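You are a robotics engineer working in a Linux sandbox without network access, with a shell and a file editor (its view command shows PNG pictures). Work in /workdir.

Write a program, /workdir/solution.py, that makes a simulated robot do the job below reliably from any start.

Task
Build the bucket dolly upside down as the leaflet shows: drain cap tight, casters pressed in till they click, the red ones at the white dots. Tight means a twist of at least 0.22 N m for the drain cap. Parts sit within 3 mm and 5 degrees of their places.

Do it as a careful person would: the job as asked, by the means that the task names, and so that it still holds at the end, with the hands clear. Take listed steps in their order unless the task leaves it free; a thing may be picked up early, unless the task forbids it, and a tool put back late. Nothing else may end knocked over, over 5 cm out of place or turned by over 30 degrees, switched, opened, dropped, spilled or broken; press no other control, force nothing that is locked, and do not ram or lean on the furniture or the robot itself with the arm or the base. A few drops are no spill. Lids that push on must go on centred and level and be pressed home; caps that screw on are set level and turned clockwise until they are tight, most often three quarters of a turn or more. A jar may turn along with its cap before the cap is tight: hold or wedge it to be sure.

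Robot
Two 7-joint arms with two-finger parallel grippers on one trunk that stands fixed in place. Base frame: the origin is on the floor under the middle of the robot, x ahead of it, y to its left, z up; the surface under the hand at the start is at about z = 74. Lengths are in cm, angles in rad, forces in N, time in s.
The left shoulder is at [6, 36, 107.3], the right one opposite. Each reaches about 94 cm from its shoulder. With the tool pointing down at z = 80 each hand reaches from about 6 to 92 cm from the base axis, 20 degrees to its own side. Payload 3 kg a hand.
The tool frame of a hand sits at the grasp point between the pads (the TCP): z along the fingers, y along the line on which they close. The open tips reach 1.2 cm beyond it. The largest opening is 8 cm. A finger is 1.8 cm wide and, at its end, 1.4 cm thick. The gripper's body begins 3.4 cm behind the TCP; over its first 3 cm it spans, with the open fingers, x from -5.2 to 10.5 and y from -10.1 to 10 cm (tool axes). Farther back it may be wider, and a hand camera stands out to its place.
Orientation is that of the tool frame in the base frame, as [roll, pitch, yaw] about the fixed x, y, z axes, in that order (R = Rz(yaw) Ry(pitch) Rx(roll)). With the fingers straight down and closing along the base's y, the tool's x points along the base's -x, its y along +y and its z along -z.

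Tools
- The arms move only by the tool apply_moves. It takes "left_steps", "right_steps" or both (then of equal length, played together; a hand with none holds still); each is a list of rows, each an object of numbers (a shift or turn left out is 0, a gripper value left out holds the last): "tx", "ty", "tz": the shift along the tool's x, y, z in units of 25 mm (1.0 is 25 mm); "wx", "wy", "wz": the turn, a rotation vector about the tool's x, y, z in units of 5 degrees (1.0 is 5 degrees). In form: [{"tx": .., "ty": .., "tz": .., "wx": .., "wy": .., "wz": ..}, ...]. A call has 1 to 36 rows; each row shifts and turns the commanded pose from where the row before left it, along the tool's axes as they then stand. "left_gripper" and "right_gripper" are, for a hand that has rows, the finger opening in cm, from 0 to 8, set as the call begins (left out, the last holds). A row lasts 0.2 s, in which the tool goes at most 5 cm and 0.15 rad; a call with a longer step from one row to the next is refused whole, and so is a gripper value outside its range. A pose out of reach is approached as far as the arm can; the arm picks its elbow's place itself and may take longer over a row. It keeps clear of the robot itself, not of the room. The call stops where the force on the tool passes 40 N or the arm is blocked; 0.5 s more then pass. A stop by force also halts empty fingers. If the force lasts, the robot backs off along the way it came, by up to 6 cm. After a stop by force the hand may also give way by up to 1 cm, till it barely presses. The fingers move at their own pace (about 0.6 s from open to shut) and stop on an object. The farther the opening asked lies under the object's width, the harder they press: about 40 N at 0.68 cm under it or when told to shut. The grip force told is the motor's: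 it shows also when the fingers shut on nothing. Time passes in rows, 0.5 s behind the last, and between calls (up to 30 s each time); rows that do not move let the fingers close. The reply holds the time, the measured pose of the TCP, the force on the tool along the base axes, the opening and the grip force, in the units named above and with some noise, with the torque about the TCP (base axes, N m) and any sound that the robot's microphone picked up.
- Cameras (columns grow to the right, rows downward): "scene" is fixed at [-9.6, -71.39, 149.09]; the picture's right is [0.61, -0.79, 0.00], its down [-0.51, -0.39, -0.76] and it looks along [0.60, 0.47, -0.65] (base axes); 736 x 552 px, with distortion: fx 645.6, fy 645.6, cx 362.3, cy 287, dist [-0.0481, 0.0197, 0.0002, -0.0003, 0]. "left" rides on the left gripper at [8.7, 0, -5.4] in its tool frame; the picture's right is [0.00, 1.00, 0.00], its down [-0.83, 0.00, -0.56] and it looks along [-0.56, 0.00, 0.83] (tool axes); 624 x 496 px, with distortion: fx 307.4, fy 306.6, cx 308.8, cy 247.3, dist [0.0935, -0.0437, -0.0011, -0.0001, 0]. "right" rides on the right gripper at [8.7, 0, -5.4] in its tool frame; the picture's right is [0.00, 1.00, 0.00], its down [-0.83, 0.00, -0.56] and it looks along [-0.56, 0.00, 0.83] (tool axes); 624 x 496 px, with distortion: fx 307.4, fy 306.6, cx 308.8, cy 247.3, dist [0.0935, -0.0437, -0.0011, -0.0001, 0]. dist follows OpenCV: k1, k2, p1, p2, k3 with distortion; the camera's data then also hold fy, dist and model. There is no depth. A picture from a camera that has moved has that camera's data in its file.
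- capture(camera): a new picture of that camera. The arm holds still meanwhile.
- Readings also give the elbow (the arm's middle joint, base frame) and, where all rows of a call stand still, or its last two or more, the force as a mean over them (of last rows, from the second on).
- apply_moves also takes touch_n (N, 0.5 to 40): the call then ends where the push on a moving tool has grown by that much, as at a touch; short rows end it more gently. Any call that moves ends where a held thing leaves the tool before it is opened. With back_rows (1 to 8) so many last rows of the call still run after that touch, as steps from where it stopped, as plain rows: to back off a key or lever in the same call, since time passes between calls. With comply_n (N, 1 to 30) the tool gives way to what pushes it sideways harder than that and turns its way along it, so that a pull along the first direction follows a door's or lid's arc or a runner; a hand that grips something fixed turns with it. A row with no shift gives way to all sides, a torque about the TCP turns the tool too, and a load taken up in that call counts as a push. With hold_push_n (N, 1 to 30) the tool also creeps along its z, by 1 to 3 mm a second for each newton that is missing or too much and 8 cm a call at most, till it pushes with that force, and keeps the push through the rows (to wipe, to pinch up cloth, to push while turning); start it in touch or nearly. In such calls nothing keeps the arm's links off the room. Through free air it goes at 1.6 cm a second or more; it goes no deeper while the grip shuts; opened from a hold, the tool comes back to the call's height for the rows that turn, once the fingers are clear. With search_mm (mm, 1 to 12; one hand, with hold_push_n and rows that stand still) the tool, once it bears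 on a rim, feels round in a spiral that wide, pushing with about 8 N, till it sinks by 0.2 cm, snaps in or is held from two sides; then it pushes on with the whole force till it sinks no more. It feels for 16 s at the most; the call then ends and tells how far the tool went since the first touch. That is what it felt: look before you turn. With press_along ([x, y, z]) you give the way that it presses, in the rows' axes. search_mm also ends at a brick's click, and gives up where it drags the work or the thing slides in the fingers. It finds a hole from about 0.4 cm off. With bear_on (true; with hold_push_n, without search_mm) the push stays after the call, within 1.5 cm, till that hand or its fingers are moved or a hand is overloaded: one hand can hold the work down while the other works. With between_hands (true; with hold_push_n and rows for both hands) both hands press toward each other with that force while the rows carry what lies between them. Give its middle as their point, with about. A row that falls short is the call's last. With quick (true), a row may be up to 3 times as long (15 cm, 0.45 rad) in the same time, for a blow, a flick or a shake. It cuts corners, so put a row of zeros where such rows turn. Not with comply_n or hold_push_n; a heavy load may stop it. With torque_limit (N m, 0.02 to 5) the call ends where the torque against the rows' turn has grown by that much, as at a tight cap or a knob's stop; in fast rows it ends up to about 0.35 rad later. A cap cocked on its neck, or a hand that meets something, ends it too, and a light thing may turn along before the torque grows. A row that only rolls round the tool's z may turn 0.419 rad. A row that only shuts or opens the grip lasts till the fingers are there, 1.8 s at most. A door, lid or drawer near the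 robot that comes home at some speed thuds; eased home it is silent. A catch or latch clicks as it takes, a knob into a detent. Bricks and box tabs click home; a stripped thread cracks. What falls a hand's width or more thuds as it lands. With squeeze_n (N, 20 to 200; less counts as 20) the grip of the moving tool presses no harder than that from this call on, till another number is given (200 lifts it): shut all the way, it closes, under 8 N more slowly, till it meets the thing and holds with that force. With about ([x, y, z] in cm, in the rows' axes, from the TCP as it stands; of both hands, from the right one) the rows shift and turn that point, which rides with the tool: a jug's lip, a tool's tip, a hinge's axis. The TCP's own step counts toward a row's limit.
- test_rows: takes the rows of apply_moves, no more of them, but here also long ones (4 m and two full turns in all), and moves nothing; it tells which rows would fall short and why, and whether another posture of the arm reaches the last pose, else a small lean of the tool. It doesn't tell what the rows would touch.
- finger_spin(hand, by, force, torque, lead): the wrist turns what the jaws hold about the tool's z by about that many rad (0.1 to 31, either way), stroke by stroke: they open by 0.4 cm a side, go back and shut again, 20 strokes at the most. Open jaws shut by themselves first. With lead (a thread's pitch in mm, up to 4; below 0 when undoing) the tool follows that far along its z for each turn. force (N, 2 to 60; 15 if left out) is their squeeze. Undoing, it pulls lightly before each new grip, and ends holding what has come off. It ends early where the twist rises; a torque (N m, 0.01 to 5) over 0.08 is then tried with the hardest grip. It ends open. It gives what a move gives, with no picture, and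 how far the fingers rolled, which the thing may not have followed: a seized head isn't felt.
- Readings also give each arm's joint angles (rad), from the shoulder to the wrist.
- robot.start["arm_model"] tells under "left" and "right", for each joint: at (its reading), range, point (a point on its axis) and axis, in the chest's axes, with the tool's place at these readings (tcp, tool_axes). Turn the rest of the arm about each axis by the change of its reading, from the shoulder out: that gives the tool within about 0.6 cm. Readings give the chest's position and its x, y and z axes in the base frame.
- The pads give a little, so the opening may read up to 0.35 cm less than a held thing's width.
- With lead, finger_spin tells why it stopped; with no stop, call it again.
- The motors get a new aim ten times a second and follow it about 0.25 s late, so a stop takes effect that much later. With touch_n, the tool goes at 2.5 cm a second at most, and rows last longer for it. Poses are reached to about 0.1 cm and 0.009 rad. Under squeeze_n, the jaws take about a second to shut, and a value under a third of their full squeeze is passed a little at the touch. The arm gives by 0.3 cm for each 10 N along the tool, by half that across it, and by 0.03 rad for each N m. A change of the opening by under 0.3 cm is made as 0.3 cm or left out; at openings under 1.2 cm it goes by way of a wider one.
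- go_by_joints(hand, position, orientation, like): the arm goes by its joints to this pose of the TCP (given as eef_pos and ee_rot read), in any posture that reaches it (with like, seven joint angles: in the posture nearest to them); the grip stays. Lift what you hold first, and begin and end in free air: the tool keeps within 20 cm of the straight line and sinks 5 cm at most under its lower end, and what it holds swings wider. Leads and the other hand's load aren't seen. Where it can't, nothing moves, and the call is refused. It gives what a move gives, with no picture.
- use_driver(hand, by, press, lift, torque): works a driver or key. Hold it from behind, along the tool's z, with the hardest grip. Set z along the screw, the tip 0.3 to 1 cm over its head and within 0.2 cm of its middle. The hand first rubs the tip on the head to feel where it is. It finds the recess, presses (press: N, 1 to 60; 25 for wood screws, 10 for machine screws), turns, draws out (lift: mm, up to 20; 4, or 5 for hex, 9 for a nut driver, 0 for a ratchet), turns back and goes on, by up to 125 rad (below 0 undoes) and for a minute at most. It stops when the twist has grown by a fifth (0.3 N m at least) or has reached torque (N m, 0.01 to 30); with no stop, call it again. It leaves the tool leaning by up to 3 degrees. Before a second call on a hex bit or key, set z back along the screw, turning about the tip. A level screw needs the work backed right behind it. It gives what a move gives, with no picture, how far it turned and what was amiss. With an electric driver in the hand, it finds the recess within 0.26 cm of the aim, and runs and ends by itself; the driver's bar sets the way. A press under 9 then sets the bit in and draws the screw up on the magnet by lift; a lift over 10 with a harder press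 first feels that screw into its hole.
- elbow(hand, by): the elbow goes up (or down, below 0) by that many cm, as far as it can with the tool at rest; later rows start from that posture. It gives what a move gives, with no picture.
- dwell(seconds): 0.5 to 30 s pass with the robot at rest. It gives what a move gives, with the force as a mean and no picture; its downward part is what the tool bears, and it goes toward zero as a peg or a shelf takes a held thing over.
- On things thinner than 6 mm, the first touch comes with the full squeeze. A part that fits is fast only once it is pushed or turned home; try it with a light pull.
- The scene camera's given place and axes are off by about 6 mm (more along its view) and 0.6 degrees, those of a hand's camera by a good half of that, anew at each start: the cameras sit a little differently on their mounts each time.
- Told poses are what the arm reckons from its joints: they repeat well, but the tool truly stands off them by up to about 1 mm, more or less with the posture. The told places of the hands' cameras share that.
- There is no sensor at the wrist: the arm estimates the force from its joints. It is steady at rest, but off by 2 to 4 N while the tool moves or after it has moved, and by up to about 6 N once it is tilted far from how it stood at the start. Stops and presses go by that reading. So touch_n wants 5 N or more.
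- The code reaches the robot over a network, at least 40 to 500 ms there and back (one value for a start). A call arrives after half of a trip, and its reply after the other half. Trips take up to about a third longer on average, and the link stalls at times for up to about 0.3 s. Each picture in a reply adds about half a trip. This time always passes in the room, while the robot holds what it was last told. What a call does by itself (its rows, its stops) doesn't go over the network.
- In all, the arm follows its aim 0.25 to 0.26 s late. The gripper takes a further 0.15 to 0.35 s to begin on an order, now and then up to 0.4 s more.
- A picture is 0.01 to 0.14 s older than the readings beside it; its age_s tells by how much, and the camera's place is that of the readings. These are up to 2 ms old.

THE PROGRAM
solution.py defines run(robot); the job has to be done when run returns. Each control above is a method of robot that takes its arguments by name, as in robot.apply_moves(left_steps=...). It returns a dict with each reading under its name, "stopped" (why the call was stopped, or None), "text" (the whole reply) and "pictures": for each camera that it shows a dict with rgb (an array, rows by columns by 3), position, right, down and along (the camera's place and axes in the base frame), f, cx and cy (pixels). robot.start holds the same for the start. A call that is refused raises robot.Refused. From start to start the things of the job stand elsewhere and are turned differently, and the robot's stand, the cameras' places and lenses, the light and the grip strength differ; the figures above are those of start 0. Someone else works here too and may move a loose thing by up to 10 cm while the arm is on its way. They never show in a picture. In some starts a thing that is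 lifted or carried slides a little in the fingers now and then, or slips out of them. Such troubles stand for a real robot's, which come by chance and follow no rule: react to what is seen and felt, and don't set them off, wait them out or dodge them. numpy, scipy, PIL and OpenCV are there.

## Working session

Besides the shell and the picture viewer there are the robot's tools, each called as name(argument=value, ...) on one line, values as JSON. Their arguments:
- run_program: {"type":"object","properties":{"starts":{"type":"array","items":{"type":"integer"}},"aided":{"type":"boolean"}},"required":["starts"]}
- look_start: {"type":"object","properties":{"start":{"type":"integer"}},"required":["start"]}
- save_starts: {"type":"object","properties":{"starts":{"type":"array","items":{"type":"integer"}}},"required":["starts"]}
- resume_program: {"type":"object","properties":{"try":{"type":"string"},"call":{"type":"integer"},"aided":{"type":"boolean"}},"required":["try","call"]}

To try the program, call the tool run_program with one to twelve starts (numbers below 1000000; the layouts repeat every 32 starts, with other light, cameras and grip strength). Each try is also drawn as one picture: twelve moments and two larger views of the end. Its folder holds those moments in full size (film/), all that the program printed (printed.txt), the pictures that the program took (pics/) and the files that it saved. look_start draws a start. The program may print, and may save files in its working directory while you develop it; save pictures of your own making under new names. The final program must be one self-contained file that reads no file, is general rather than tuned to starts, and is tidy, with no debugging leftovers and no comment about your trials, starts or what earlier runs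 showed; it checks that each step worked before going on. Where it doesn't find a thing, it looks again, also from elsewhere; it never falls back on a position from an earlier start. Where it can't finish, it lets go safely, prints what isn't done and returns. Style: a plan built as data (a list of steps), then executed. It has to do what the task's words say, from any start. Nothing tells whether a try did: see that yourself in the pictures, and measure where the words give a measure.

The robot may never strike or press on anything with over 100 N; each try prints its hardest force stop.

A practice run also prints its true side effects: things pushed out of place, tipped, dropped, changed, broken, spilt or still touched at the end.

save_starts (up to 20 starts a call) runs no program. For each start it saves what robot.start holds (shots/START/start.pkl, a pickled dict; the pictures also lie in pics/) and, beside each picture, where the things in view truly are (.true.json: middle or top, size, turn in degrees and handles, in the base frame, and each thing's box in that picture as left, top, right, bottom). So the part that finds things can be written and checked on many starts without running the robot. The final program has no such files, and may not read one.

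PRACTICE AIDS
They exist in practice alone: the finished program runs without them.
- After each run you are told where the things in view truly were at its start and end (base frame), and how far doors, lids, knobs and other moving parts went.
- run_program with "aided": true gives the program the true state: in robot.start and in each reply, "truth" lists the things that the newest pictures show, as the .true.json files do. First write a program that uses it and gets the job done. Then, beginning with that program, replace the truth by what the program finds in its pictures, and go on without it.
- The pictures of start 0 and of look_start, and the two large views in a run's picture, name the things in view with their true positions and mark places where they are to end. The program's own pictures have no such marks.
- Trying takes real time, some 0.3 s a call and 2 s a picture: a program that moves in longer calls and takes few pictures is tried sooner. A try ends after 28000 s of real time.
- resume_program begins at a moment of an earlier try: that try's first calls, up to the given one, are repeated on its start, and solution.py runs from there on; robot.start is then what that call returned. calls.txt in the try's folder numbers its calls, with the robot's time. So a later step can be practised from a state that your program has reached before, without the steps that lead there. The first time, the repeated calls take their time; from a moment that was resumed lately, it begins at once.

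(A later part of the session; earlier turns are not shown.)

```bash
cd /workdir && cat src/f_planning.py src/b_models.py
```

```text
# ------------------------------------------------------------------ room to move

def thinned(points, step):
    return points[np.unique(np.round(points / step), axis=0, return_index=True)[1]]


def jaw_points(points):
    """Points of the shut fingers, each with the share of the opening by which it moves along y."""
    side = np.sign(points[:, 1])
    return np.c_[points - 0.5 * side[:, None] * Y, 0.5 * side]


FINGER_SKIN = finger_model(1.0).surface(0.45)
TIPS = jaw_points(thinned(FINGER_SKIN[FINGER_SKIN[:, 2] > -0.5], 0.3))
LINKS = jaw_points(thinned(FINGER_SKIN[FINGER_SKIN[:, 2] <= -0.5], 0.6))
HAND_SKIN = HAND.surface(1.1)
HAND_SKIN = HAND_SKIN[HAND.distance(HAND_SKIN) > -0.05]
BODY = np.vstack([HAND_SKIN[HAND_SKIN[:, 2] > -5], thinned(HAND_SKIN[HAND_SKIN[:, 2] <= -5], 2.0)])
WALL, SIDES = 104, (-74, 68)  # the hands keep before the wall, and high outside of the work's span of y


class Relief:
    """The heights of the table and of the things on it, as seen from above."""

    CELL, CORNER, SHAPE = 0.2, np.array([0, -110]), (640, 1100)
    MARGINS = (0.2, 0.45, 0.9, 1.6)

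    def __init__(self, things, table):
        heights = np.full(self.SHAPE, table, np.float32)
        points = np.vstack([table * Z] + [apply(thing.T, thing.kind.skin) for thing in things])
        points = points[np.argsort(points[:, 2])]
        i, j = np.round((points[:, :2] - self.CORNER) / self.CELL).astype(int).clip(0, np.array(self.SHAPE) - 1).T
        heights[i, j] = np.maximum(points[:, 2], table)
        x, y = (self.CORNER[k] + self.CELL * np.arange(self.SHAPE[k]) for k in (0, 1))
        heights[:, (y < SIDES[0]) | (y > SIDES[1])] = table + 8
        heights[x > WALL] = table + 100
        sizes = [2 * round(margin / self.CELL) + 1 for margin in self.MARGINS]
        self.grown = np.stack([cv2.dilate(heights, cv2.getStructuringElement(cv2.MORPH_ELLIPSE, (n, n))) for n in sizes], -1)

    def lifts(self, poses, points, openings=0.0):
        """For each pose and each margin, how far it has to rise for the points to clear everything."""
        spread = poses[:, :3, 1:2] * np.broadcast_to(openings, len(poses))[:, None, None]
        maps = np.concatenate([poses[:, :3, :3], spread, poses[:, :3, 3:]], 2)
        maps[:, :2, 4] -= self.CORNER
        maps[:, :2] /= self.CELL
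        points = np.c_[points, np.zeros((len(points), 4 - points.shape[1])), np.ones(len(points))].T.astype(np.float32)
        found = [np.zeros((0, len(self.MARGINS)))]
        for i in range(0, len(poses), 500):
            x, y, z = (maps[i:i + 500, k].astype(np.float32) @ points for k in range(3))
            heights = cv2.remap(self.grown, y, x, cv2.INTER_NEAREST, borderMode=cv2.BORDER_REPLICATE)
            found.append(np.stack([(heights[..., k] - z).max(1) for k in range(len(self.MARGINS))], 1))
        return np.vstack(found)

    def lift(self, T, points, margin, opening=0.0):
        return float(self.lifts(T[None], points, opening)[0, self.MARGINS.index(margin)])


def raised(poses, by):
    poses = np.array(poses)
    poses[..., 2, 3] += by
    return poses


# ------------------------------------------------------------------ grasps

GRASP = np.dtype([("tool", float, (4, 4)),  # in the thing's frame
                  ("width", float), ("wide", float),  # the opening on the thing, and on the way to it
                  ("cost", float),
                  ("exact", bool),  # holds the thing well enough to fit it
                  ("straight", bool)])  # from above, so that it may be pressed or screwed on
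FLIP = pose(R=turn(np.pi * Z))


def grasp_rows(tool, width, cost, exact, straight, plays=(0.65, 0.35)):
    """One grasp with the hand either way round, with ample and with scant play."""
    return [(tool @ flip, width, width + 2 * play, cost + 1.2 * (play < plays[0]), exact, straight)
            for flip in (pose(), FLIP) for play in plays if width + 2 * play < 8]


def pinch(skin, point, closing, lean, depth):
    """The tool's pose and opening for a grasp near a point of a rigid thing; None if it would not hold."""
    along = turn(closing * lean) @ unit(closing[2] * closing - Z if abs(closing[2]) < 0.99 else X)
    tool = pose(point - depth * along, np.stack([np.cross(closing, along), closing, along], 1))
    x, y, z = apply(inverse(tool), skin).T
    off = np.maximum(np.abs(x) - 0.9, np.abs(z - PAD) - 0.87)  # how far outside the pads' outline
    firm, touched, passed = y[off < -0.25], y[off < 0], y[(np.abs(x) < 1.05) & (z < 1.3)]
    if len(firm) < 8 or z[np.abs(x) < 2.6].min() < -2.9:
        return None
    low, high = touched.min(), touched.max()
    if max(high - firm.max(), firm.min() - low) > 0.13 or max(passed.max() - high, low - passed.min()) > 0.16:
        return None
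    contacts = [np.c_[x, z][(off < 0) & (np.abs(y - side) < 0.08)] for side in (low, high)]
    if np.any((contacts[0].min(0) - contacts[1].max(0) > 0.2 * (high - low)) | (contacts[1].min(0) - contacts[0].max(0) > 0.2 * (high - low))):
        return None
    return tool @ pose((low + high) / 2 * Y), high - low


def pinches(model, points, closings, leans, depths, cost, exact=True):
    skin, rows = thinned(model.surface(0.12), 0.12), []
    for point, closing, lean, depth in itertools.product(points, closings, leans, depths):
        found = pinch(skin, np.array(point, float), unit(closing), lean, depth)
        if found:
            rows += grasp_rows(*found, cost + 0.6 * abs(depth - depths[0]), exact, cost == 0 and abs(lean) < 0.01)
    return rows


def peg_grasps(model, head, foot):
    leans = np.arange(-15, 17) * np.pi / 16
    return (pinches(model, [head * Z], [Y], leans[leans >= 0], (0.68, 0.9), 0)
            + pinches(model, [foot * Z], [Y], leans[leans > 1], (0.5,), 1.0))


def ring_grasps(outer, inner, height, gap):
    """Soft rings are taken by their wall, with the fingertips a gap over their foot."""
    rows = []
    pad = np.stack(np.meshgrid(np.linspace(-0.9, 0.9, 19), [0], np.linspace(-0.6, 1.15, 19)), -1).reshape(-1, 3)
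    for lean in np.arange(-4, 5) * 0.2:
        R = turn(lean * Y) @ DOWN
        points = pad @ R.T
        rise = gap - points[:, 2].min()
        within = points[points[:, 2] + rise < height, 0]
        bore = np.sqrt(inner ** 2 - (np.ptp(within) / 2) ** 2)
        rows += grasp_rows(pose((-(within.min() + within.max()) / 2, (outer + bore) / 2, rise), R), outer - bore,
                           0, abs(lean) < 0.3, lean == 0)
    return rows


def caster_grasps(model):
    """Across the axle or the wheel to fit it; anywhere else to get it out of a tight place."""
    leans = np.arange(-11, 13) * np.pi / 12
    spine = [WHEEL, WHEEL + 1.3 * X, WHEEL - 1.3 * X, (0.8, 0, 5.2), (0.5, 0, 3.8), (0, 0, 2.75), (0, 0, 1.2)]
    across = [turn(slant * Y) @ turn(tilt * Z) @ X for slant in np.arange(12) * np.pi / 12 for tilt in (0, -0.2, 0.2)]
    flat = leans[np.abs(np.abs(leans) - np.pi / 2) < 0.8]
    return (pinches(model, [WHEEL], [Y], leans, (0.2,), 0) + pinches(model, [WHEEL], [X], leans, (0.45,), 0.5)
            + pinches(model, spine, [Y], leans, (0.45, 1.5, 2.3), 1.5, False)
            + pinches(model, spine[:1] + spine[3:], across, flat, (0.45, 1.2), 1.5, False))


@cache
def grasps_of(kind):
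    makers = {K_STRAINER: lambda: peg_grasps(STRAINER, 2.0, 0.5), K_SLEEVE: lambda: peg_grasps(SLEEVE, 2.62, 0.9),
              K_CAP: lambda: peg_grasps(CAP, 1.92, 0.9),
              K_GASKET: lambda: ring_grasps(2.18, 1.69, 0.8, 0.3), K_BUMPER: lambda: ring_grasps(2.7, 1.79, 1.6, 0.75),
              K_RED: lambda: caster_grasps(RED_CASTER), K_GREY: lambda: caster_grasps(GREY_CASTER)}
    return np.array(makers[kind](), GRASP).view(np.recarray)


# ------------------------------------------------------------------ choosing a move

HOVER = 9.0  # the hand comes in this far over a grasp
HANDLING = 5.0  # the cost of setting a thing down on the way
TURNS = np.array([pose(R=R) for R in spins(24)])
# How far over its seat a thing may be let go.
FALLS = {K_STRAINER: 0.9, K_SLEEVE: 1.1, K_CAP: 0.1, K_GASKET: 3.5, K_BUMPER: 2.5, K_RED: 1.0, K_GREY: 1.0}


@dataclass
class Berth:
    """A place for a thing: its pose in the frame of the base or a rack, or else on the table."""
    local: np.ndarray
    host: Thing = None

    @property
    def T(self):
        return self.local if self.host is None else self.host.T @ self.local


@dataclass
class Move:
    """One hand takes a thing with a grasp and sets it down in a berth."""
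    cost: float
    arm: Arm
    thing: Thing
    grasp: np.ndarray  # the tool in the thing's frame
    width: float
    wide: float
    exact: bool
    straight: bool
    berth: Berth
    goal: np.ndarray  # the tool in the berth's frame


def stance_costs(arm, tools, narrow, wide, relief, fall=0.0):
    """The drawbacks of tool poses by reach and room; the fingertips may have to stop up to a fall short."""
    costs = np.full(len(tools), np.inf)
    lean = np.arccos(np.clip(-tools[:, 2, 2], -1, 1))
    ok = np.flatnonzero((lean < 1.0) & (np.abs(tools[:, 2, 1]) < 0.7))
    cost = 1.5 * lean[ok] + 2.5 * lean[ok] ** 2 + 6 * tools[ok, 2, 1] ** 2 + arm.strain(tools[ok]) + arm.strain(raised(tools[ok], HOVER))
    ok, cost = ok[cost < np.inf], cost[cost < np.inf]
    tips = np.maximum(relief.lifts(tools[ok], TIPS, wide[ok]), relief.lifts(tools[ok], TIPS, narrow[ok]))
    short = tips[:, 0].clip(0) if fall else np.zeros(len(ok))
    cost += np.where(tips[:, 0] > fall, np.inf, 0.5 * short) if fall else np.where(tips > -0.1, (np.inf, 2, 0.6, 0.15), 0).sum(1)
    for points, gap, charges in ((LINKS, 0.2, (np.inf, 1.5, 0.4, 0.1)), (BODY, 0.3, (np.inf, 4, 1.5, 0.5))):
        ok, cost, short = (values[cost < np.inf] for values in (ok, cost, short))
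        cost += np.where(relief.lifts(raised(tools[ok], short), points, wide[ok]) > -gap, charges, 0).sum(1)
    costs[ok] = cost + arm.charges(tools[ok])
    return costs


class Planner:
    """Chooses the next move for one thing: straight to its seat, or by way of rests on the table or a rack."""

    SLANTS = np.array([0 * X, 0.2 * Y, -0.2 * Y, 0.4 * Y, -0.4 * Y, 0.25 * X, -0.25 * X])  # to let a thing tip into a rest

    def __init__(self, cell, thing, foreseen=()):
        self.cell, self.thing, self.kind = cell, thing, thing.kind
        self.others = [other for other in cell.things if other is not thing]
        self.relief = Relief(self.others + list(foreseen), cell.table)
        self.turns = TURNS[:1] if self.kind in CASTERS else TURNS  # those that make no difference to the thing
        self.grasps = grasps_of(self.kind)
        take, tools = self.options(thing.T, self.turns)
        take += self.grasps.cost + (np.inf if self.is_covered() else 0)
        kept = self.grasps.exact | (take.min(0) < np.sort(take.min(0))[:60][-1])
        self.grasps, self.take, self.take_tools = self.grasps[kept], take[:, kept], tools[:, kept]

    def is_covered(self):
        """Whether another loose thing lies on this one."""
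        return any(other.middle[2] > self.thing.middle[2] + 0.8 and other.T[2, 2] < 0.95
                   and other.distance(self.thing.points).min() < 0.3
                   for other in self.others if other in self.cell.loose)

    def options(self, T, turns, fall=0.0, charges=0.0, slants=SLANTS[:1]):
        """For each arm and grasp: the least cost of holding the thing at T, and the tool in the thing's frame."""
        g = self.grasps
        local = np.concatenate([turns[:, None] @ g.tool @ pose(R=turn(slant)) for slant in slants])
        charges = np.concatenate([np.broadcast_to(charges + 8 * np.linalg.norm(slant), len(turns)) for slant in slants])
        tools, narrow, wide = (T @ local).reshape(-1, 4, 4), np.tile(g.width, len(local)), np.tile(g.wide, len(local))
        costs = np.array([stance_costs(arm, tools, narrow, wide, self.relief, fall).reshape(len(local), -1)
                          for arm in self.cell.arms]) + charges[:, None]
        return costs.min(1), local[costs.argmin(1), np.arange(len(g))]

    def seat_options(self, seat, straight):
        """A caster should end in the yaw of its seat; one that is set in otherwise has to be taken once more."""
        again = 0.5 * HANDLING * (self.kind in CASTERS)
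        turns = TURNS[:1] if straight and again else TURNS
        costs, tools = self.options(seat.T, turns, FALLS[self.kind], again * (np.arange(len(turns)) > 0))
        return costs + np.select([self.grasps.straight, self.grasps.exact & (not straight)], [0, again], np.inf), tools

    def rests(self, apart):
        """Free places where the thing may be set down on the way, in attitudes in which it stays."""
        model, up, found = self.kind.model, self.thing.T[2, :3], []
        if self.kind in CASTERS:
            lying = attitudes([max(CASTER_UPS, key=up.dot)], 12)
        else:
            lying = np.concatenate([UPRIGHT, attitudes([X + 0.12 * Z], 8)]) if up[2] < 0.7 and self.kind not in RINGS else UPRIGHT
        for spot in self.cell.free_spots(self.relief, self.thing.middle, apart):
            found += [Berth(pose(spot - R @ model.middle * (1, 1, 0) - (model.points @ R[2]).min() * Z, R)) for R in lying]
        for rack in self.others if self.kind in CASTERS else ():
            berths = (Berth(pose(hole, R), rack) for hole in HOLES.get((rack.kind, self.kind), ()) for R in spins(12))
            found += [berth for berth in berths if np.linalg.norm(berth.T[:2, 3] - self.thing.middle[:2]) > apart
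                      and self.relief.lift(berth.T, model.points[model.points[:, 2] > STEM + 0.2], 0.9) < 0]
        return found

    def best(self, onward, berths, goals):
        i = np.unravel_index((self.take + onward).argmin(), onward.shape)
        grasp = self.grasps[i[1]]
        return Move(self.take[i] + onward[i], self.cell.arms[i[0]], self.thing, self.take_tools[i], grasp.width, grasp.wide,
                    grasp.exact, grasp.straight, berths[i], goals[i])

    def direct(self, seat, straight=False):
        onward, goals = self.seat_options(seat, straight or self.kind is K_CAP)
        return self.best(onward, np.full(onward.shape, seat), goals)

    def roundabout(self, seat, aside=0.0):
        """The first of up to four moves to the seat; with aside, it ends in a rest at least so far away."""
        onward, goals = self.seat_options(seat, self.kind is K_CAP)
        berths, rests = np.full(onward.shape, seat), self.rests(aside)
        if not rests or self.take.min() == np.inf:
            return self.best(onward + (np.inf if aside else 0), berths, goals)
        takes = puts = [self.options(rest.T, self.turns) for rest in rests]
        if max(rest.T[2, :3] @ self.thing.T[2, :3] for rest in rests) < 0.99 or self.thing.T[2, 2] < 0.7 and self.kind not in CASTERS:
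            puts = [self.options(raised(rest.T, 0.3), self.turns, slants=self.SLANTS) if rest.host is None else both
                    for rest, both in zip(rests, takes)]
        rough = np.where(self.grasps.exact, 0, np.inf)
        take = np.array([costs for costs, _ in takes]) + self.grasps.cost + rough
        put = np.array([costs + (0 if rest.host is None else 1.5 + rough) for (costs, _), rest in zip(puts, rests)])
        for _ in range(3):
            via = put + (take + onward).min((1, 2))[:, None, None] + HANDLING
            better = via.min(0) < (np.inf if aside else onward)
            for i in map(tuple, np.argwhere(better)):
                r = via.argmin(0)[i]
                berths[i], goals[i] = rests[r], puts[r][1][i]
            onward = np.minimum(onward, via.min(0))
        return self.best(via.min(0) if aside else onward, berths, goals)


# ------------------------------------------------------------------ the gripper (in the tool's frame)

CAMERA = np.array([8.7, 0, -5.4])
CAMERA_LEAN = 0.596  # between the tool's z and the camera's view
PAD = 0.3  # the pads' middle lies this far beyond the TCP
DOWN = np.diag([-1.0, 1.0, -1.0])


def finger_model(opening, margin=0.0):
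    g, m = opening / 2, margin
    solids = []
    for side in (1, -1):
        frame = pose(R=np.stack([side * Y, Z, side * X], 1))
        tip = [(g - m, -0.6 - m), (g + 1.45 + m, -0.6 - m), (g + 1.4 + m, 1.15 + m), (g - m, 1.15 + m)]
        link = [(g + 1.7 - m, -2.3), (g + 2.65 + m, -2.3), (g + 1.5 + m, -0.6), (g + 0.8 - m, -0.6)]
        solids += [Prism(tip, -0.9 - m, 0.9 + m, frame), Prism(link, -1.0 - m, 1.0 + m, frame),
                   block((g + 1.0 - m, g + 2.65 + m), (-3.6, -2.3), (-1.05 - m, 1.05 + m), frame=frame)]
    return Model(solids, 0.25)


class Pads:
    """Those edges of the wide open fingers' pads that stand out in every picture."""

    LINES = np.array([[(0.87, 4.93, -0.45), (0.87, 4.93, 0.85)], [(0.87, 4.15, 0.96), (0.87, 4.8, 0.96)],
                      [(-0.87, 4.15, -0.55), (-0.87, 4.7, -0.55)], [(-0.7, 4.79, -0.55), (0.7, 4.79, -0.55)]])

    def outline(self, eye):
        starts, ends = np.moveaxis(np.concatenate([self.LINES, self.LINES * (1, -1, 1)]), 1, 0)
        points = np.linspace(starts, ends, 6).reshape(-1, 3)
        return points, np.tile(unit(ends - starts), (6, 1)), np.ones(len(points))


PADS = Pads()
HAND = Model([
    block((-2.4, 2.4), (-10.2, 10.2), (-11, -3.4)),
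    block((-3.2, 3.2), (-4, 4), (-11, -6)),
    block((-5.3, -2.4), (-1.7, 1.7), (-8.2, -4.3)),
    block((2.4, 7.5), (-0.6, 0.6), (-10, -6.5)),
    block((7.3, 11.5), (-1.5, 1.5), (-8.4, -4.4)),
    Tube(8.9, -16, -11.2),
    Tube(6.0, -27, -16),
], 0.7)

# ------------------------------------------------------------------ the things (z up, origin under their middle)

PLATE, SOCKET_TOP, SPIGOT_TOP = 3.45, 6.2, 5.55
SOCKETS = 14.2 * around(5)
BRAKED = (2, 3)  # the sockets with the white dots
DOTS = np.array([turn(Z * k * 2 * np.pi / 5) @ [9.78, side * 1.8, PLATE] for k in BRAKED for side in (-1, 1)])
CASTER_HOLES = [(x, y, 0.4) for x, y in ((-10, 5.5), (0, 5.5), (10, 5.5), (-5, -3.5), (5, -3.5))]
SLEEVE_HOLES = [(x, 0, 0.3) for x in np.arange(-12.5, 13, 5)]
STEM, WHEEL = 2.4, np.array([1.49, 0, 6.39])


def base_model():
    solids = [Tube(14.05, 0, PLATE, stuff="green", rims=(0, 1, 0)),
              Tube(1.52, PLATE, SPIGOT_TOP, 0.99, rims=(0, 1, 0.5))]
    for k, socket in enumerate(SOCKETS):
        solids += [Tube(1.695, PLATE, SOCKET_TOP, 0.835, pose(socket), rims=(0, 1, 1)),
                   Tube(2.93, PLATE - 1, PLATE - 0.01, 0, pose(socket), rims=(0, 1, 0)),
                   block((4.45, 11), (-0.19, 0.19), (PLATE, PLATE + 0.76), frame=pose(R=turn(Z * k * 2 * np.pi / 5)),
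                         rims=(0, 0.3, 0))]
    return Model(solids + [Tube(1.0, 0, 0.02, 0, pose(dot), rims=(0, 2, 0)) for dot in DOTS])


def flanged_model(flange, body, bore, under, height, stuff):
    return Model([Tube(flange, under, height, bore, stuff=stuff, rims=(0.6, 1, 1)),
                  Tube(body, 0, under, bore, rims=(0.3, 0, 1))], 0.15)


def caster_model(tyre, braked):
    side = pose(R=np.stack([X, Z, -Y], 1))
    axle = pose(WHEEL) @ side
    cheek = [(-1.21, 3.11), (2.17, 3.11), (2.28, 6.7), (1.49, 7.21), (0.63, 6.7), (-1.21, 3.38)]
    solids = [Tube(0.37, 0, 0.15, rims=(1, 0, 0)), Tube(0.5, 0.15, STEM, rims=(0, 0, 1)), Tube(1.46, STEM, 3.11),
              block((-1.21, 2.17), (-1.38, 1.38), (3.11, 3.38), rims=(0.7, 0.2, 0)),
              Tube(2.5, -0.59, 0.59, 0, axle, tyre), Tube(2.19, -0.98, 0.98, 0, axle, tyre, (0.5, 0.5, 0)),
              Tube(1.37, -1.01, 1.01, 0, axle, "black", (2, 2, 0)), Tube(0.39, -1.5, 1.5, 0, axle, rims=(0.4, 0.4, 0.4)),
              Prism(cheek, 1.16, 1.38, side, rims=(0.3, 1, 0)), Prism(cheek, -1.38, -1.16, side, rims=(1, 0.3, 0))]
    if braked:
        solids.append(block((2.17, 4.54), (-0.93, 0.93), (3.18, 3.6), stuff="black"))
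    return Model(solids, 0.2)


def rack_model(length, width, height, holes, radius):
    return Model([block((-length / 2, length / 2), (-width / 2, width / 2), (0, height), stuff="wood", rims=(0.5, 1, 0.5))]
                 + [Tube(radius, height, height + 0.02, 0, pose((x, y, 0)), rims=(0, 3, 0)) for x, y, _ in holes], 0.4)


def leaflet_model():
    board = pose(0.3 * Z, turn(-1.03 * Y))
    panels = [((0.8, 9.5), (-20.4, 0)), ((9.5, 18.4), (0, 10.2)), ((18.4, 27.3), (-10.2, 0)), ((9.5, 27.3), (-20.4, 20.4))]
    return Model([block((0, 30.5), (-21.3, 21.3), (-0.5, 0), frame=board, stuff="paper", rims=(0.3, 1, 0))]
                 + [block(up, across, (0, 0.02), frame=board, rims=(0, 0.4, 0)) for up, across in panels], 0.8)


BASE = base_model()
STRAINER = flanged_model(1.305, 0.96, 0.86, 1.52, 2.31, "steel")
SLEEVE = flanged_model(1.245, 0.81, 0.52, 2.28, 2.98, "white")
GASKET = Model([Tube(2.18, 0, 0.79, 1.69, stuff="orange", rims=(0.7, 1, 1))], 0.2)
BUMPER = Model([Tube(2.7, 0, 1.52, 1.79, stuff="black")], 0.25)
CAP = Model([Tube(2.09, 0, 2.68, stuff="yellow", rims=(1, 0.7, 1)),
             block((-1.76, 1.76), (-0.29, 0.29), (2.68, 3.68), stuff="yellow", rims=(0, 0.7, 0.5))], 0.2)
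RED_CASTER = caster_model("red", True)
GREY_CASTER = caster_model("tyre", False)
CASTER_RACK = rack_model(26, 17, 2.8, CASTER_HOLES, 0.52)
SLEEVE_RACK = rack_model(31, 4.8, 2.0, SLEEVE_HOLES, 0.84)
LEAFLET = leaflet_model()
```

```bash
cd /workdir && cat src/d_search.py
```

```text
# ------------------------------------------------------------------ finding things

AREA = ((31, 100), (-76, 66))  # the spans of x and y in which things are sought
SURE, DOUBTFUL = 0.45, 0.25  # ratings of a fit


def sphere(count):
    z = 1 - (2 * np.arange(count) + 1) / count
    a = np.arange(count) * np.pi * (3 - 5 ** 0.5)
    return np.stack([np.sqrt(1 - z * z) * np.cos(a), np.sqrt(1 - z * z) * np.sin(a), z], 1)


def spins(count):
    return turn(np.arange(count)[:, None] * 2 * np.pi / count * Z)


def attitudes(ups, turns):
    """Orientations in which each of these directions of a thing points up, turned about the vertical."""
    return np.concatenate([spins(turns) @ aligning(unit(up), Z) for up in ups])


def lattice(area, step, height=0.0):
    return np.stack(np.meshgrid(np.arange(*area[0], step), np.arange(*area[1], step), [height], indexing="ij"), -1)[:, :, 0]


class Kind:
    """A sort of thing: its shape, the colour by which it is spotted, and how it may lie."""

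    SIGHTS = sphere(160)

    def __init__(self, name, model, stuff, anchor, blob, usual, upset=None, detail=56):
        self.name, self.model, self.stuff, self.detail = name, model, stuff, detail
        self.anchor, self.blob = np.array(anchor, float), blob  # middle and radius of the coloured patch
        self.usual, self.upset = usual, usual if upset is None else upset  # orientations; those after a fall

    @cached_property
    def sketches(self):
        """For each direction of sight, a fixed number of visible edge points and coloured points."""
        model, rows = self.model, []
        patch = np.vstack([apply(s.frame, s.surface(1.5 * model.spacing)) for s in model.solids if s.stuff == self.stuff])
        for sight in self.SIGHTS:
            eye = model.middle + sight * (25 + 2 * model.radius)
            points, tangents, weights = model.outline(eye, 1.3)
            weights = weights * np.linalg.norm(np.cross(tangents, sight), axis=1)
            picks = np.searchsorted(np.cumsum(weights) / weights.sum(), (np.arange(self.detail) + 0.5) / self.detail)
            shown = patch[~model.hides(patch, eye)]
            shown = shown if len(shown) else patch
            rows.append((points[picks], tangents[picks], shown[np.random.default_rng(0).integers(len(shown), size=16)]))
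        return [np.array(column, np.float32) for column in zip(*rows)]

    @cached_property
    def skin(self):
        return self.model.surface(0.14)

    def rises(self, orientations):
        """How high the anchor lies over the floor in these orientations."""
        return (orientations[:, 2] @ (self.anchor - self.model.points).T).max(1)

    def scores(self, R, p, views, stride):
        """Rates many poses at once (rotations, places of the anchor), so many cm apart, by edges and colour."""
        totals = np.zeros((3, len(R)))
        for view in views:
            depth = np.maximum(view.local(p)[:, 2:], 1)
            inside = np.flatnonzero((np.abs(view.pixels(p) - view.centre) < view.centre + view.focal * self.model.radius / depth).all(1))
            for i in range(0, len(inside), 4000):
                some = inside[i:i + 4000]
                pixels = 0.45 * stride * view.focal[0] / np.median(depth[some])
                totals[:, some] += self.evidence(R[some], p[some], view, min((1, 2, 4, 8), key=lambda b: abs(np.log(b / pixels))))
        return (totals[0] + 0.4 * totals[1]) / (totals[2] + 0.4)

    def evidence(self, R, p, view, blur):
        points, tangents, patches = self.sketches
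        origin = p - R @ self.anchor
        sight = ((np.einsum("nij,ni->nj", R, view.eye - origin) - self.model.middle) @ self.SIGHTS.T).argmax(1)
        Rt = (R.transpose(0, 2, 1) @ view.camera[:3, :3]).astype(np.float32)
        shift = view.local(origin).astype(np.float32)[:, None]
        focal, centre = view.focal.astype(np.float32), view.centre.astype(np.float32)
        q, t, c = points[sight] @ Rt + shift, tangents[sight] @ Rt, patches[sight] @ Rt + shift
        flat = q[..., :2] / np.maximum(q[..., 2:], 1)
        du, dv = t[..., 0] - flat[..., 0] * t[..., 2], t[..., 1] - flat[..., 1] * t[..., 2]
        pixels = flat * focal + centre
        grain = sample(view.grain(blur), pixels)
        edges = (grain[..., 0] * (dv * dv - du * du) - 2 * grain[..., 1] * du * dv) / (du * du + dv * dv + 1e-6)
        colour = sample(view.stuff(self.stuff), c[..., :2] / np.maximum(c[..., 2:], 1) * focal + centre)
        return edges.mean(1), colour.mean(1), sample(view.clear, pixels[:, ::4], cv2.INTER_NEAREST).mean(1)

    def colour(self, T, views):
        shares = []
        for view in views:
            sight = np.argmax(self.SIGHTS @ (apply(inverse(T), view.eye) - self.model.middle))
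            points = apply(T, self.sketches[2][sight])
            shares += list(sample(view.stuff(self.stuff), view.pixels(points[view.shows(points)])))
        return float(np.mean(shares)) if shares else 0.0


@dataclass(eq=False)
class Thing:
    kind: Kind
    T: np.ndarray
    rating: float = 1.0
    berth: object = None  # its place in the base, once it is set in
    home: bool = False  # mounted for good

    @property
    def middle(self):
        return apply(self.T, self.kind.model.middle)

    @property
    def solid(self):
        return self.kind.model, self.T

    @property
    def points(self):
        return apply(self.T, self.kind.model.points)

    def distance(self, points):
        return self.kind.model.distance(apply(inverse(self.T), points))

    def clashes(self, other):
        """Whether the two cannot both be where they are taken to be."""
        apart = self.middle - other.middle
        if np.linalg.norm(apart) > self.kind.model.radius + other.kind.model.radius:
            return False
        if other.kind in FLOORS:
            return np.mean(other.distance(self.points) < 0.1) > 0.7
        return np.hypot(apart[0], apart[1]) < 1.6 or np.mean(other.distance(self.points) < 0.1) > 0.3


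def best_views(views, point, count):
    """The views that show a point largest, with its surroundings in the clear."""
    ring = np.vstack([point, point + 2.0 * around(8)])
    merits = [view.shows(ring).mean() ** 3 * view.scale(point) * unit(view.eye - point)[2] for view in views]
    return [views[i] for i in np.argsort(merits)[::-1][:count] if merits[i] > 0.15 * max(merits)]


def screens(things, point):
    """The solids that may hide something at a point."""
    return [thing.solid for thing in things if np.linalg.norm(thing.middle - point) < thing.kind.model.radius + 9]


def rated(kind, T, views, others=()):
    return Thing(kind, T, support(kind.model, T, views, others) * (0.4 + 0.6 * min(1.0, kind.colour(T, views) / 0.5)))


def peaks(scores, apart, count):
    found = np.argwhere((scores == ndimage.maximum_filter(scores, int(apart) | 1)) & (scores > 0.02))
    return sorted(map(tuple, found), key=lambda ij: -scores[ij])[:count]


def colour_spots(kind, views, heights, known, count, area=AREA):
    """Places where the views agree on a patch of the kind's colour that no known thing explains."""
    step, layers = 0.5, []
    grid = lattice(area, step)
    free = [view.clear & (1 - sum((view.cover(*thing.solid) for thing in known if thing.kind not in FLOORS),
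                                  0 * view.clear).clip(0, 1)) for view in views]
    for height in heights:
        votes, seen = np.zeros((2,) + grid.shape[:2], np.float32)
        for view, mask in zip(views, free):
            pixels = view.pixels(grid + height * Z)
            weight = sample(mask, pixels, cv2.INTER_NEAREST) * np.maximum(unit(view.eye - grid - height * Z)[..., 2], 0) ** 2
            votes += weight * sample(view.stuff(kind.stuff), pixels)
            seen += weight
        inner, outer = (cv2.GaussianBlur(votes, (0, 0), k * kind.blob / step)
                        / (cv2.GaussianBlur(seen, (0, 0), k * kind.blob / step) + 0.3) for k in (0.55, 1.5))
        layers.append(inner - 0.9 * outer)
    levels = np.argmax(layers, 0)
    return [grid[ij] + heights[levels[ij]] * Z for ij in peaks(np.max(layers, 0), 1.6 * kind.blob / step, count)]


def shape_spots(kind, views, orientations, floors, count, area, step):
    """The best scoring poses on a lattice; floors gives the heights under its points."""
    grid = lattice(area, step)
    p = grid.reshape(-1, 3)
    p = p + floors(p)[:, None] * Z
    rises = kind.rises(orientations)
    scores = np.array([kind.scores(np.tile(R, (len(p), 1, 1)), p + rise * Z, views, step).reshape(grid.shape[:2])
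                       for R, rise in zip(orientations, rises)])
    best, p = scores.argmax(0), p.reshape(grid.shape)
    return [pose(p[ij] + rises[best[ij]] * Z - orientations[best[ij]] @ kind.anchor, orientations[best[ij]])
            for ij in peaks(scores.max(0), 5, count)]


def climb(kind, R, p, views, stride, spread, keeps, others=(), axes=np.eye(3)):
    """Narrows many rough poses down to the best fitting one."""
    rng = np.random.default_rng(0)
    lever = 1.8 / kind.model.radius * np.ones(3)
    scores = kind.scores(R, p, views, stride)
    for keep in keeps:
        best = np.argsort(-scores)[:keep]
        stride = max(0.6 * stride, 0.06)
        noise = rng.normal(size=(len(best), 40, 6)) * (np.arange(40) > 0)[:, None]
        noise = (noise * np.minimum(0.7 * stride * np.r_[1, 1, 1, lever], 0.4 * np.array(spread))).reshape(-1, 6)
        R = turn(noise[:, 3:] @ axes.T) @ np.repeat(R[best], 40, 0)
        p = np.repeat(p[best], 40, 0) + noise[:, :3] @ axes.T
        scores = kind.scores(R, p, views, stride).reshape(-1, 40)
        best = scores.argmax(1) + 40 * np.arange(len(scores))
        R, p, scores = R[best], p[best], scores.ravel()[best]
    tried = []
    for i in np.argsort(-scores):
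        if len(tried) < 3 and all(np.linalg.norm(R[i] - R[j]) + 0.5 * np.linalg.norm(p[i] - p[j]) > 0.25 for j in tried):
            tried.append(i)
    fitted = [fit(kind.model, pose(p[i] - R[i] @ kind.anchor, R[i]), views, spread, (4, 3, 2, 1.5), others, axes) for i in tried]
    return max((rated(kind, T, views, others) for T in fitted), key=lambda thing: thing.rating)


def search(kind, spot, views, floors, orientations, others=()):
    """The best fitting pose of a kind with its anchor near a spot, resting on one of the floors."""
    span = 0.6 * kind.blob + 0.3
    steps = np.linspace(-span, span, int(np.clip(np.sqrt(20000 / len(orientations)), 5, 15)))
    offsets = np.stack(np.meshgrid(steps, steps, floors), -1).reshape(-1, 3) + spot * (1, 1, 0)
    p = (offsets[None] + kind.rises(orientations)[:, None, None] * Z).reshape(-1, 3)
    spread = FREE if np.ptp(orientations[:, 2, 2]) > 0.01 else LEVEL
    keeps = (160, 80, 30, 12) if len(orientations) > 100 else (26, 13, 5, 3)
    return climb(kind, np.repeat(orientations, len(offsets), 0), p, views, steps[1] - steps[0], spread, keeps, others)


def refine(kind, T, views, spread, others=(), axes=np.eye(3)):
    """The best fitting pose within about the spread of a given one."""
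    steps = np.random.default_rng(0).normal(size=(1200, 6)) * spread
    stride = max(0.15, 0.4 * max(spread[:3]))
    far = climb(kind, turn(steps[:, 3:] @ axes.T) @ T[:3, :3], apply(T, kind.anchor) + steps[:, :3] @ axes.T, views,
                stride, spread, (24, 12, 6, 4), others, axes)
    near = rated(kind, fit(kind.model, T, views, spread, (6, 4, 3, 2, 1.5), others, axes), views, others)
    return far if far.rating > near.rating + 0.02 else near


def floor_heights(points, known, table):
    """The height of the rack, the base or else the table under each point."""
    heights = np.full(len(points), table)
    for thing in known:
        if thing.kind in FLOORS:
            top = apply(thing.T, thing.kind.anchor)[2]
            heights[thing.distance(points * (1, 1, 0) + (top - 0.5) * Z) < 0] = top
    return heights


def holes(kind, known):
    """The poses in which the racks take a thing of this kind."""
    return [rack.T @ pose(hole) for rack in known for hole in HOLES.get((rack.kind, kind), ())]


def rested(thing, views, known, table):
    """A fitted thing, set down on the floor or in the hole that it is nearly on, and level where it nearly is."""
    kind, T = thing.kind, thing.T
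    if kind in RINGS and T[2, 2] < 0:
        T = T @ pose(2 * kind.model.middle[2] * Z, turn(np.pi * X))
    up = T[:3, 1 if kind in CASTERS else 2]
    level = abs(up[2]) > 0.98
    if level:
        T = stepped(T, np.r_[0, 0, 0, turn_vector(aligning(up, np.sign(up[2]) * Z))], apply(T, kind.model.middle))
    points = apply(T, kind.model.points)
    floors = [hole[2, 3] for hole in holes(kind, known) if np.linalg.norm((hole - T)[:2, 3]) < 0.8 and T[2, 2] > 0.9]
    gap = min((points[:, 2].min() - floor for floor in floors or floor_heights(points[::9], known, table)), key=abs)
    if abs(gap) > 0.8:
        return thing
    ray = sum(unit(view.eye - thing.middle) for view in views)
    others = screens([other for other in known if other is not thing], thing.middle)
    T = fit(kind.model, shifted(T, -gap * ray / ray[2]), views, SEATED if level else (1, 1, 0.05, 0.05, 0.05, 0.3), (4, 3, 2, 1.5), others)
    found = rated(kind, T, views, others)
    return found if level and abs(gap) < 0.4 or found.rating > thing.rating - (0.06 if gap > -0.3 else 0.15) else thing


def fits_at(kind, spot, views, known, table, orientations):
    """The ways in which a thing may lie with its anchor near a spot; a caster looks much like its mirror image."""
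    others = screens(known, spot)
    floors = np.unique(floor_heights(spot + np.vstack([0 * Z, 2.5 * around(6)]), known, table))
    found = [search(kind, spot, views, floors, orientations, others)]
    if kind in CASTERS and found[0].rating > DOUBTFUL:
        found.append(refine(kind, found[0].T @ MIRRORED, views, NEARBY, others))
    return [rested(thing, views, known, table) for thing in found]


def fit_in_hole(kind, hole, views, known):
    R = spins(60 if kind.anchor[0] else 1)
    return climb(kind, R, hole[:3, 3] + R @ kind.anchor, views, 0.35, LOOSE, (8, 4, 3), screens(known, hole[:3, 3] + kind.anchor * Z))


def candidates(kind, views, known, table, wanted, upset, area):
    """Fits of a kind, wherever there is a sign of one."""
    orientations = kind.upset if upset else kind.usual
    for hole in holes(kind, known):
        chosen = best_views(views, apply(hole, kind.anchor * Z), 3)
        if chosen:
            yield fit_in_hole(kind, hole, chosen, known)
    if kind.blob < 2:
        spots = [apply(T, kind.anchor) for T in shape_spots(
            kind, views, orientations, lambda p: floor_heights(p, known, table), 3 * wanted + 12, area, 0.5 if upset else 0.35)]
    else:
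        heights = table + np.array((1.5, 4, 6.5) if kind.anchor[2] > 5 else (kind.anchor[2], kind.anchor[2] + 3))
        spots = colour_spots(kind, views, heights, known, 2 * wanted + (12 if kind is K_GREY else 3), area)
    for spot in spots:
        chosen = best_views(views, spot, 3)
        if chosen:
            yield from fits_at(kind, spot, chosen, known, table, orientations)


def find_all(kind, views, known, table, wanted, upset=False, area=AREA):
    """Up to so many things of a kind that are not among the known ones, the surest first."""
    kept = []
    for thing in sorted(candidates(kind, views, known, table, wanted, upset, area), key=lambda t: -t.rating):
        if thing.rating > DOUBTFUL and not any(thing.clashes(other) for other in known + kept):
            kept.append(thing)
    return kept[:wanted]


LOOSE = (0.15, 0.15, 0.15, 0.04, 0.04, 0.3)  # the spread of a thing that stands in a hole
NEARBY = (0.4, 0.4, 0.4, 0.12, 0.12, 0.2)
MIRRORED = pose(WHEEL, turn(np.pi * unit(0.28 * X + Z))) @ pose(-WHEEL)  # keeps a caster's wheel and fork about in place
UPRIGHT = np.eye(3)[None]
TOPPLED = np.concatenate([attitudes([Z, -Z], 1), attitudes([X + 0.12 * Z], 24)])
CASTER_UPS = unit([Y, -Y, X - 0.13 * Z, -X - 0.18 * Z, -X + 0.62 * Z])
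TUMBLED = np.concatenate([attitudes([Z, *CASTER_UPS], 36), attitudes([up for up in sphere(60) if up[2] > -0.6], 18)])
TIPPED = np.concatenate([UPRIGHT, attitudes([X + 4 * Z, X + 1.8 * Z, X + Z, X], 16)])

K_BASE = Kind("base", BASE, "green", PLATE * Z, 12, spins(180)[:36])
K_CASTER_RACK = Kind("caster rack", CASTER_RACK, "wood", 2.8 * Z, 9, spins(72)[:36])
K_SLEEVE_RACK = Kind("sleeve rack", SLEEVE_RACK, "wood", 2.0 * Z, 8, spins(72)[:36])
K_LEAFLET = Kind("leaflet", LEAFLET, "paper", LEAFLET.middle, 14, turn(np.linspace(-0.45, 0.45, 23)[:, None] * Z), detail=120)
K_STRAINER = Kind("strainer", STRAINER, "steel", 2.0 * Z, 1.2, UPRIGHT, TOPPLED)
K_GASKET = Kind("gasket", GASKET, "orange", 0.4 * Z, 2.6, UPRIGHT, TIPPED)
K_CAP = Kind("drain cap", CAP, "yellow", 2.2 * Z, 2.2, spins(36)[:18], attitudes([Z, -Z, X, Y, X + Y, X - Y, X - Z], 24))
K_BUMPER = Kind("bumper", BUMPER, "black", 0.9 * Z, 3.2, UPRIGHT, TIPPED)
K_SLEEVE = Kind("sleeve", SLEEVE, "white", 2.7 * Z, 1.2, UPRIGHT, TOPPLED)
K_RED = Kind("red caster", RED_CASTER, "red", WHEEL, 2.3, TUMBLED)
K_GREY = Kind("grey caster", GREY_CASTER, "tyre", WHEEL, 2.3, TUMBLED)

FLOORS = (K_BASE, K_CASTER_RACK, K_SLEEVE_RACK)
CASTERS, RINGS = (K_RED, K_GREY), (K_GASKET, K_BUMPER)
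ROUND = RINGS + (K_STRAINER, K_SLEEVE)
HOLES = {(K_CASTER_RACK, K_RED): CASTER_HOLES, (K_CASTER_RACK, K_GREY): CASTER_HOLES, (K_SLEEVE_RACK, K_SLEEVE): SLEEVE_HOLES}
```

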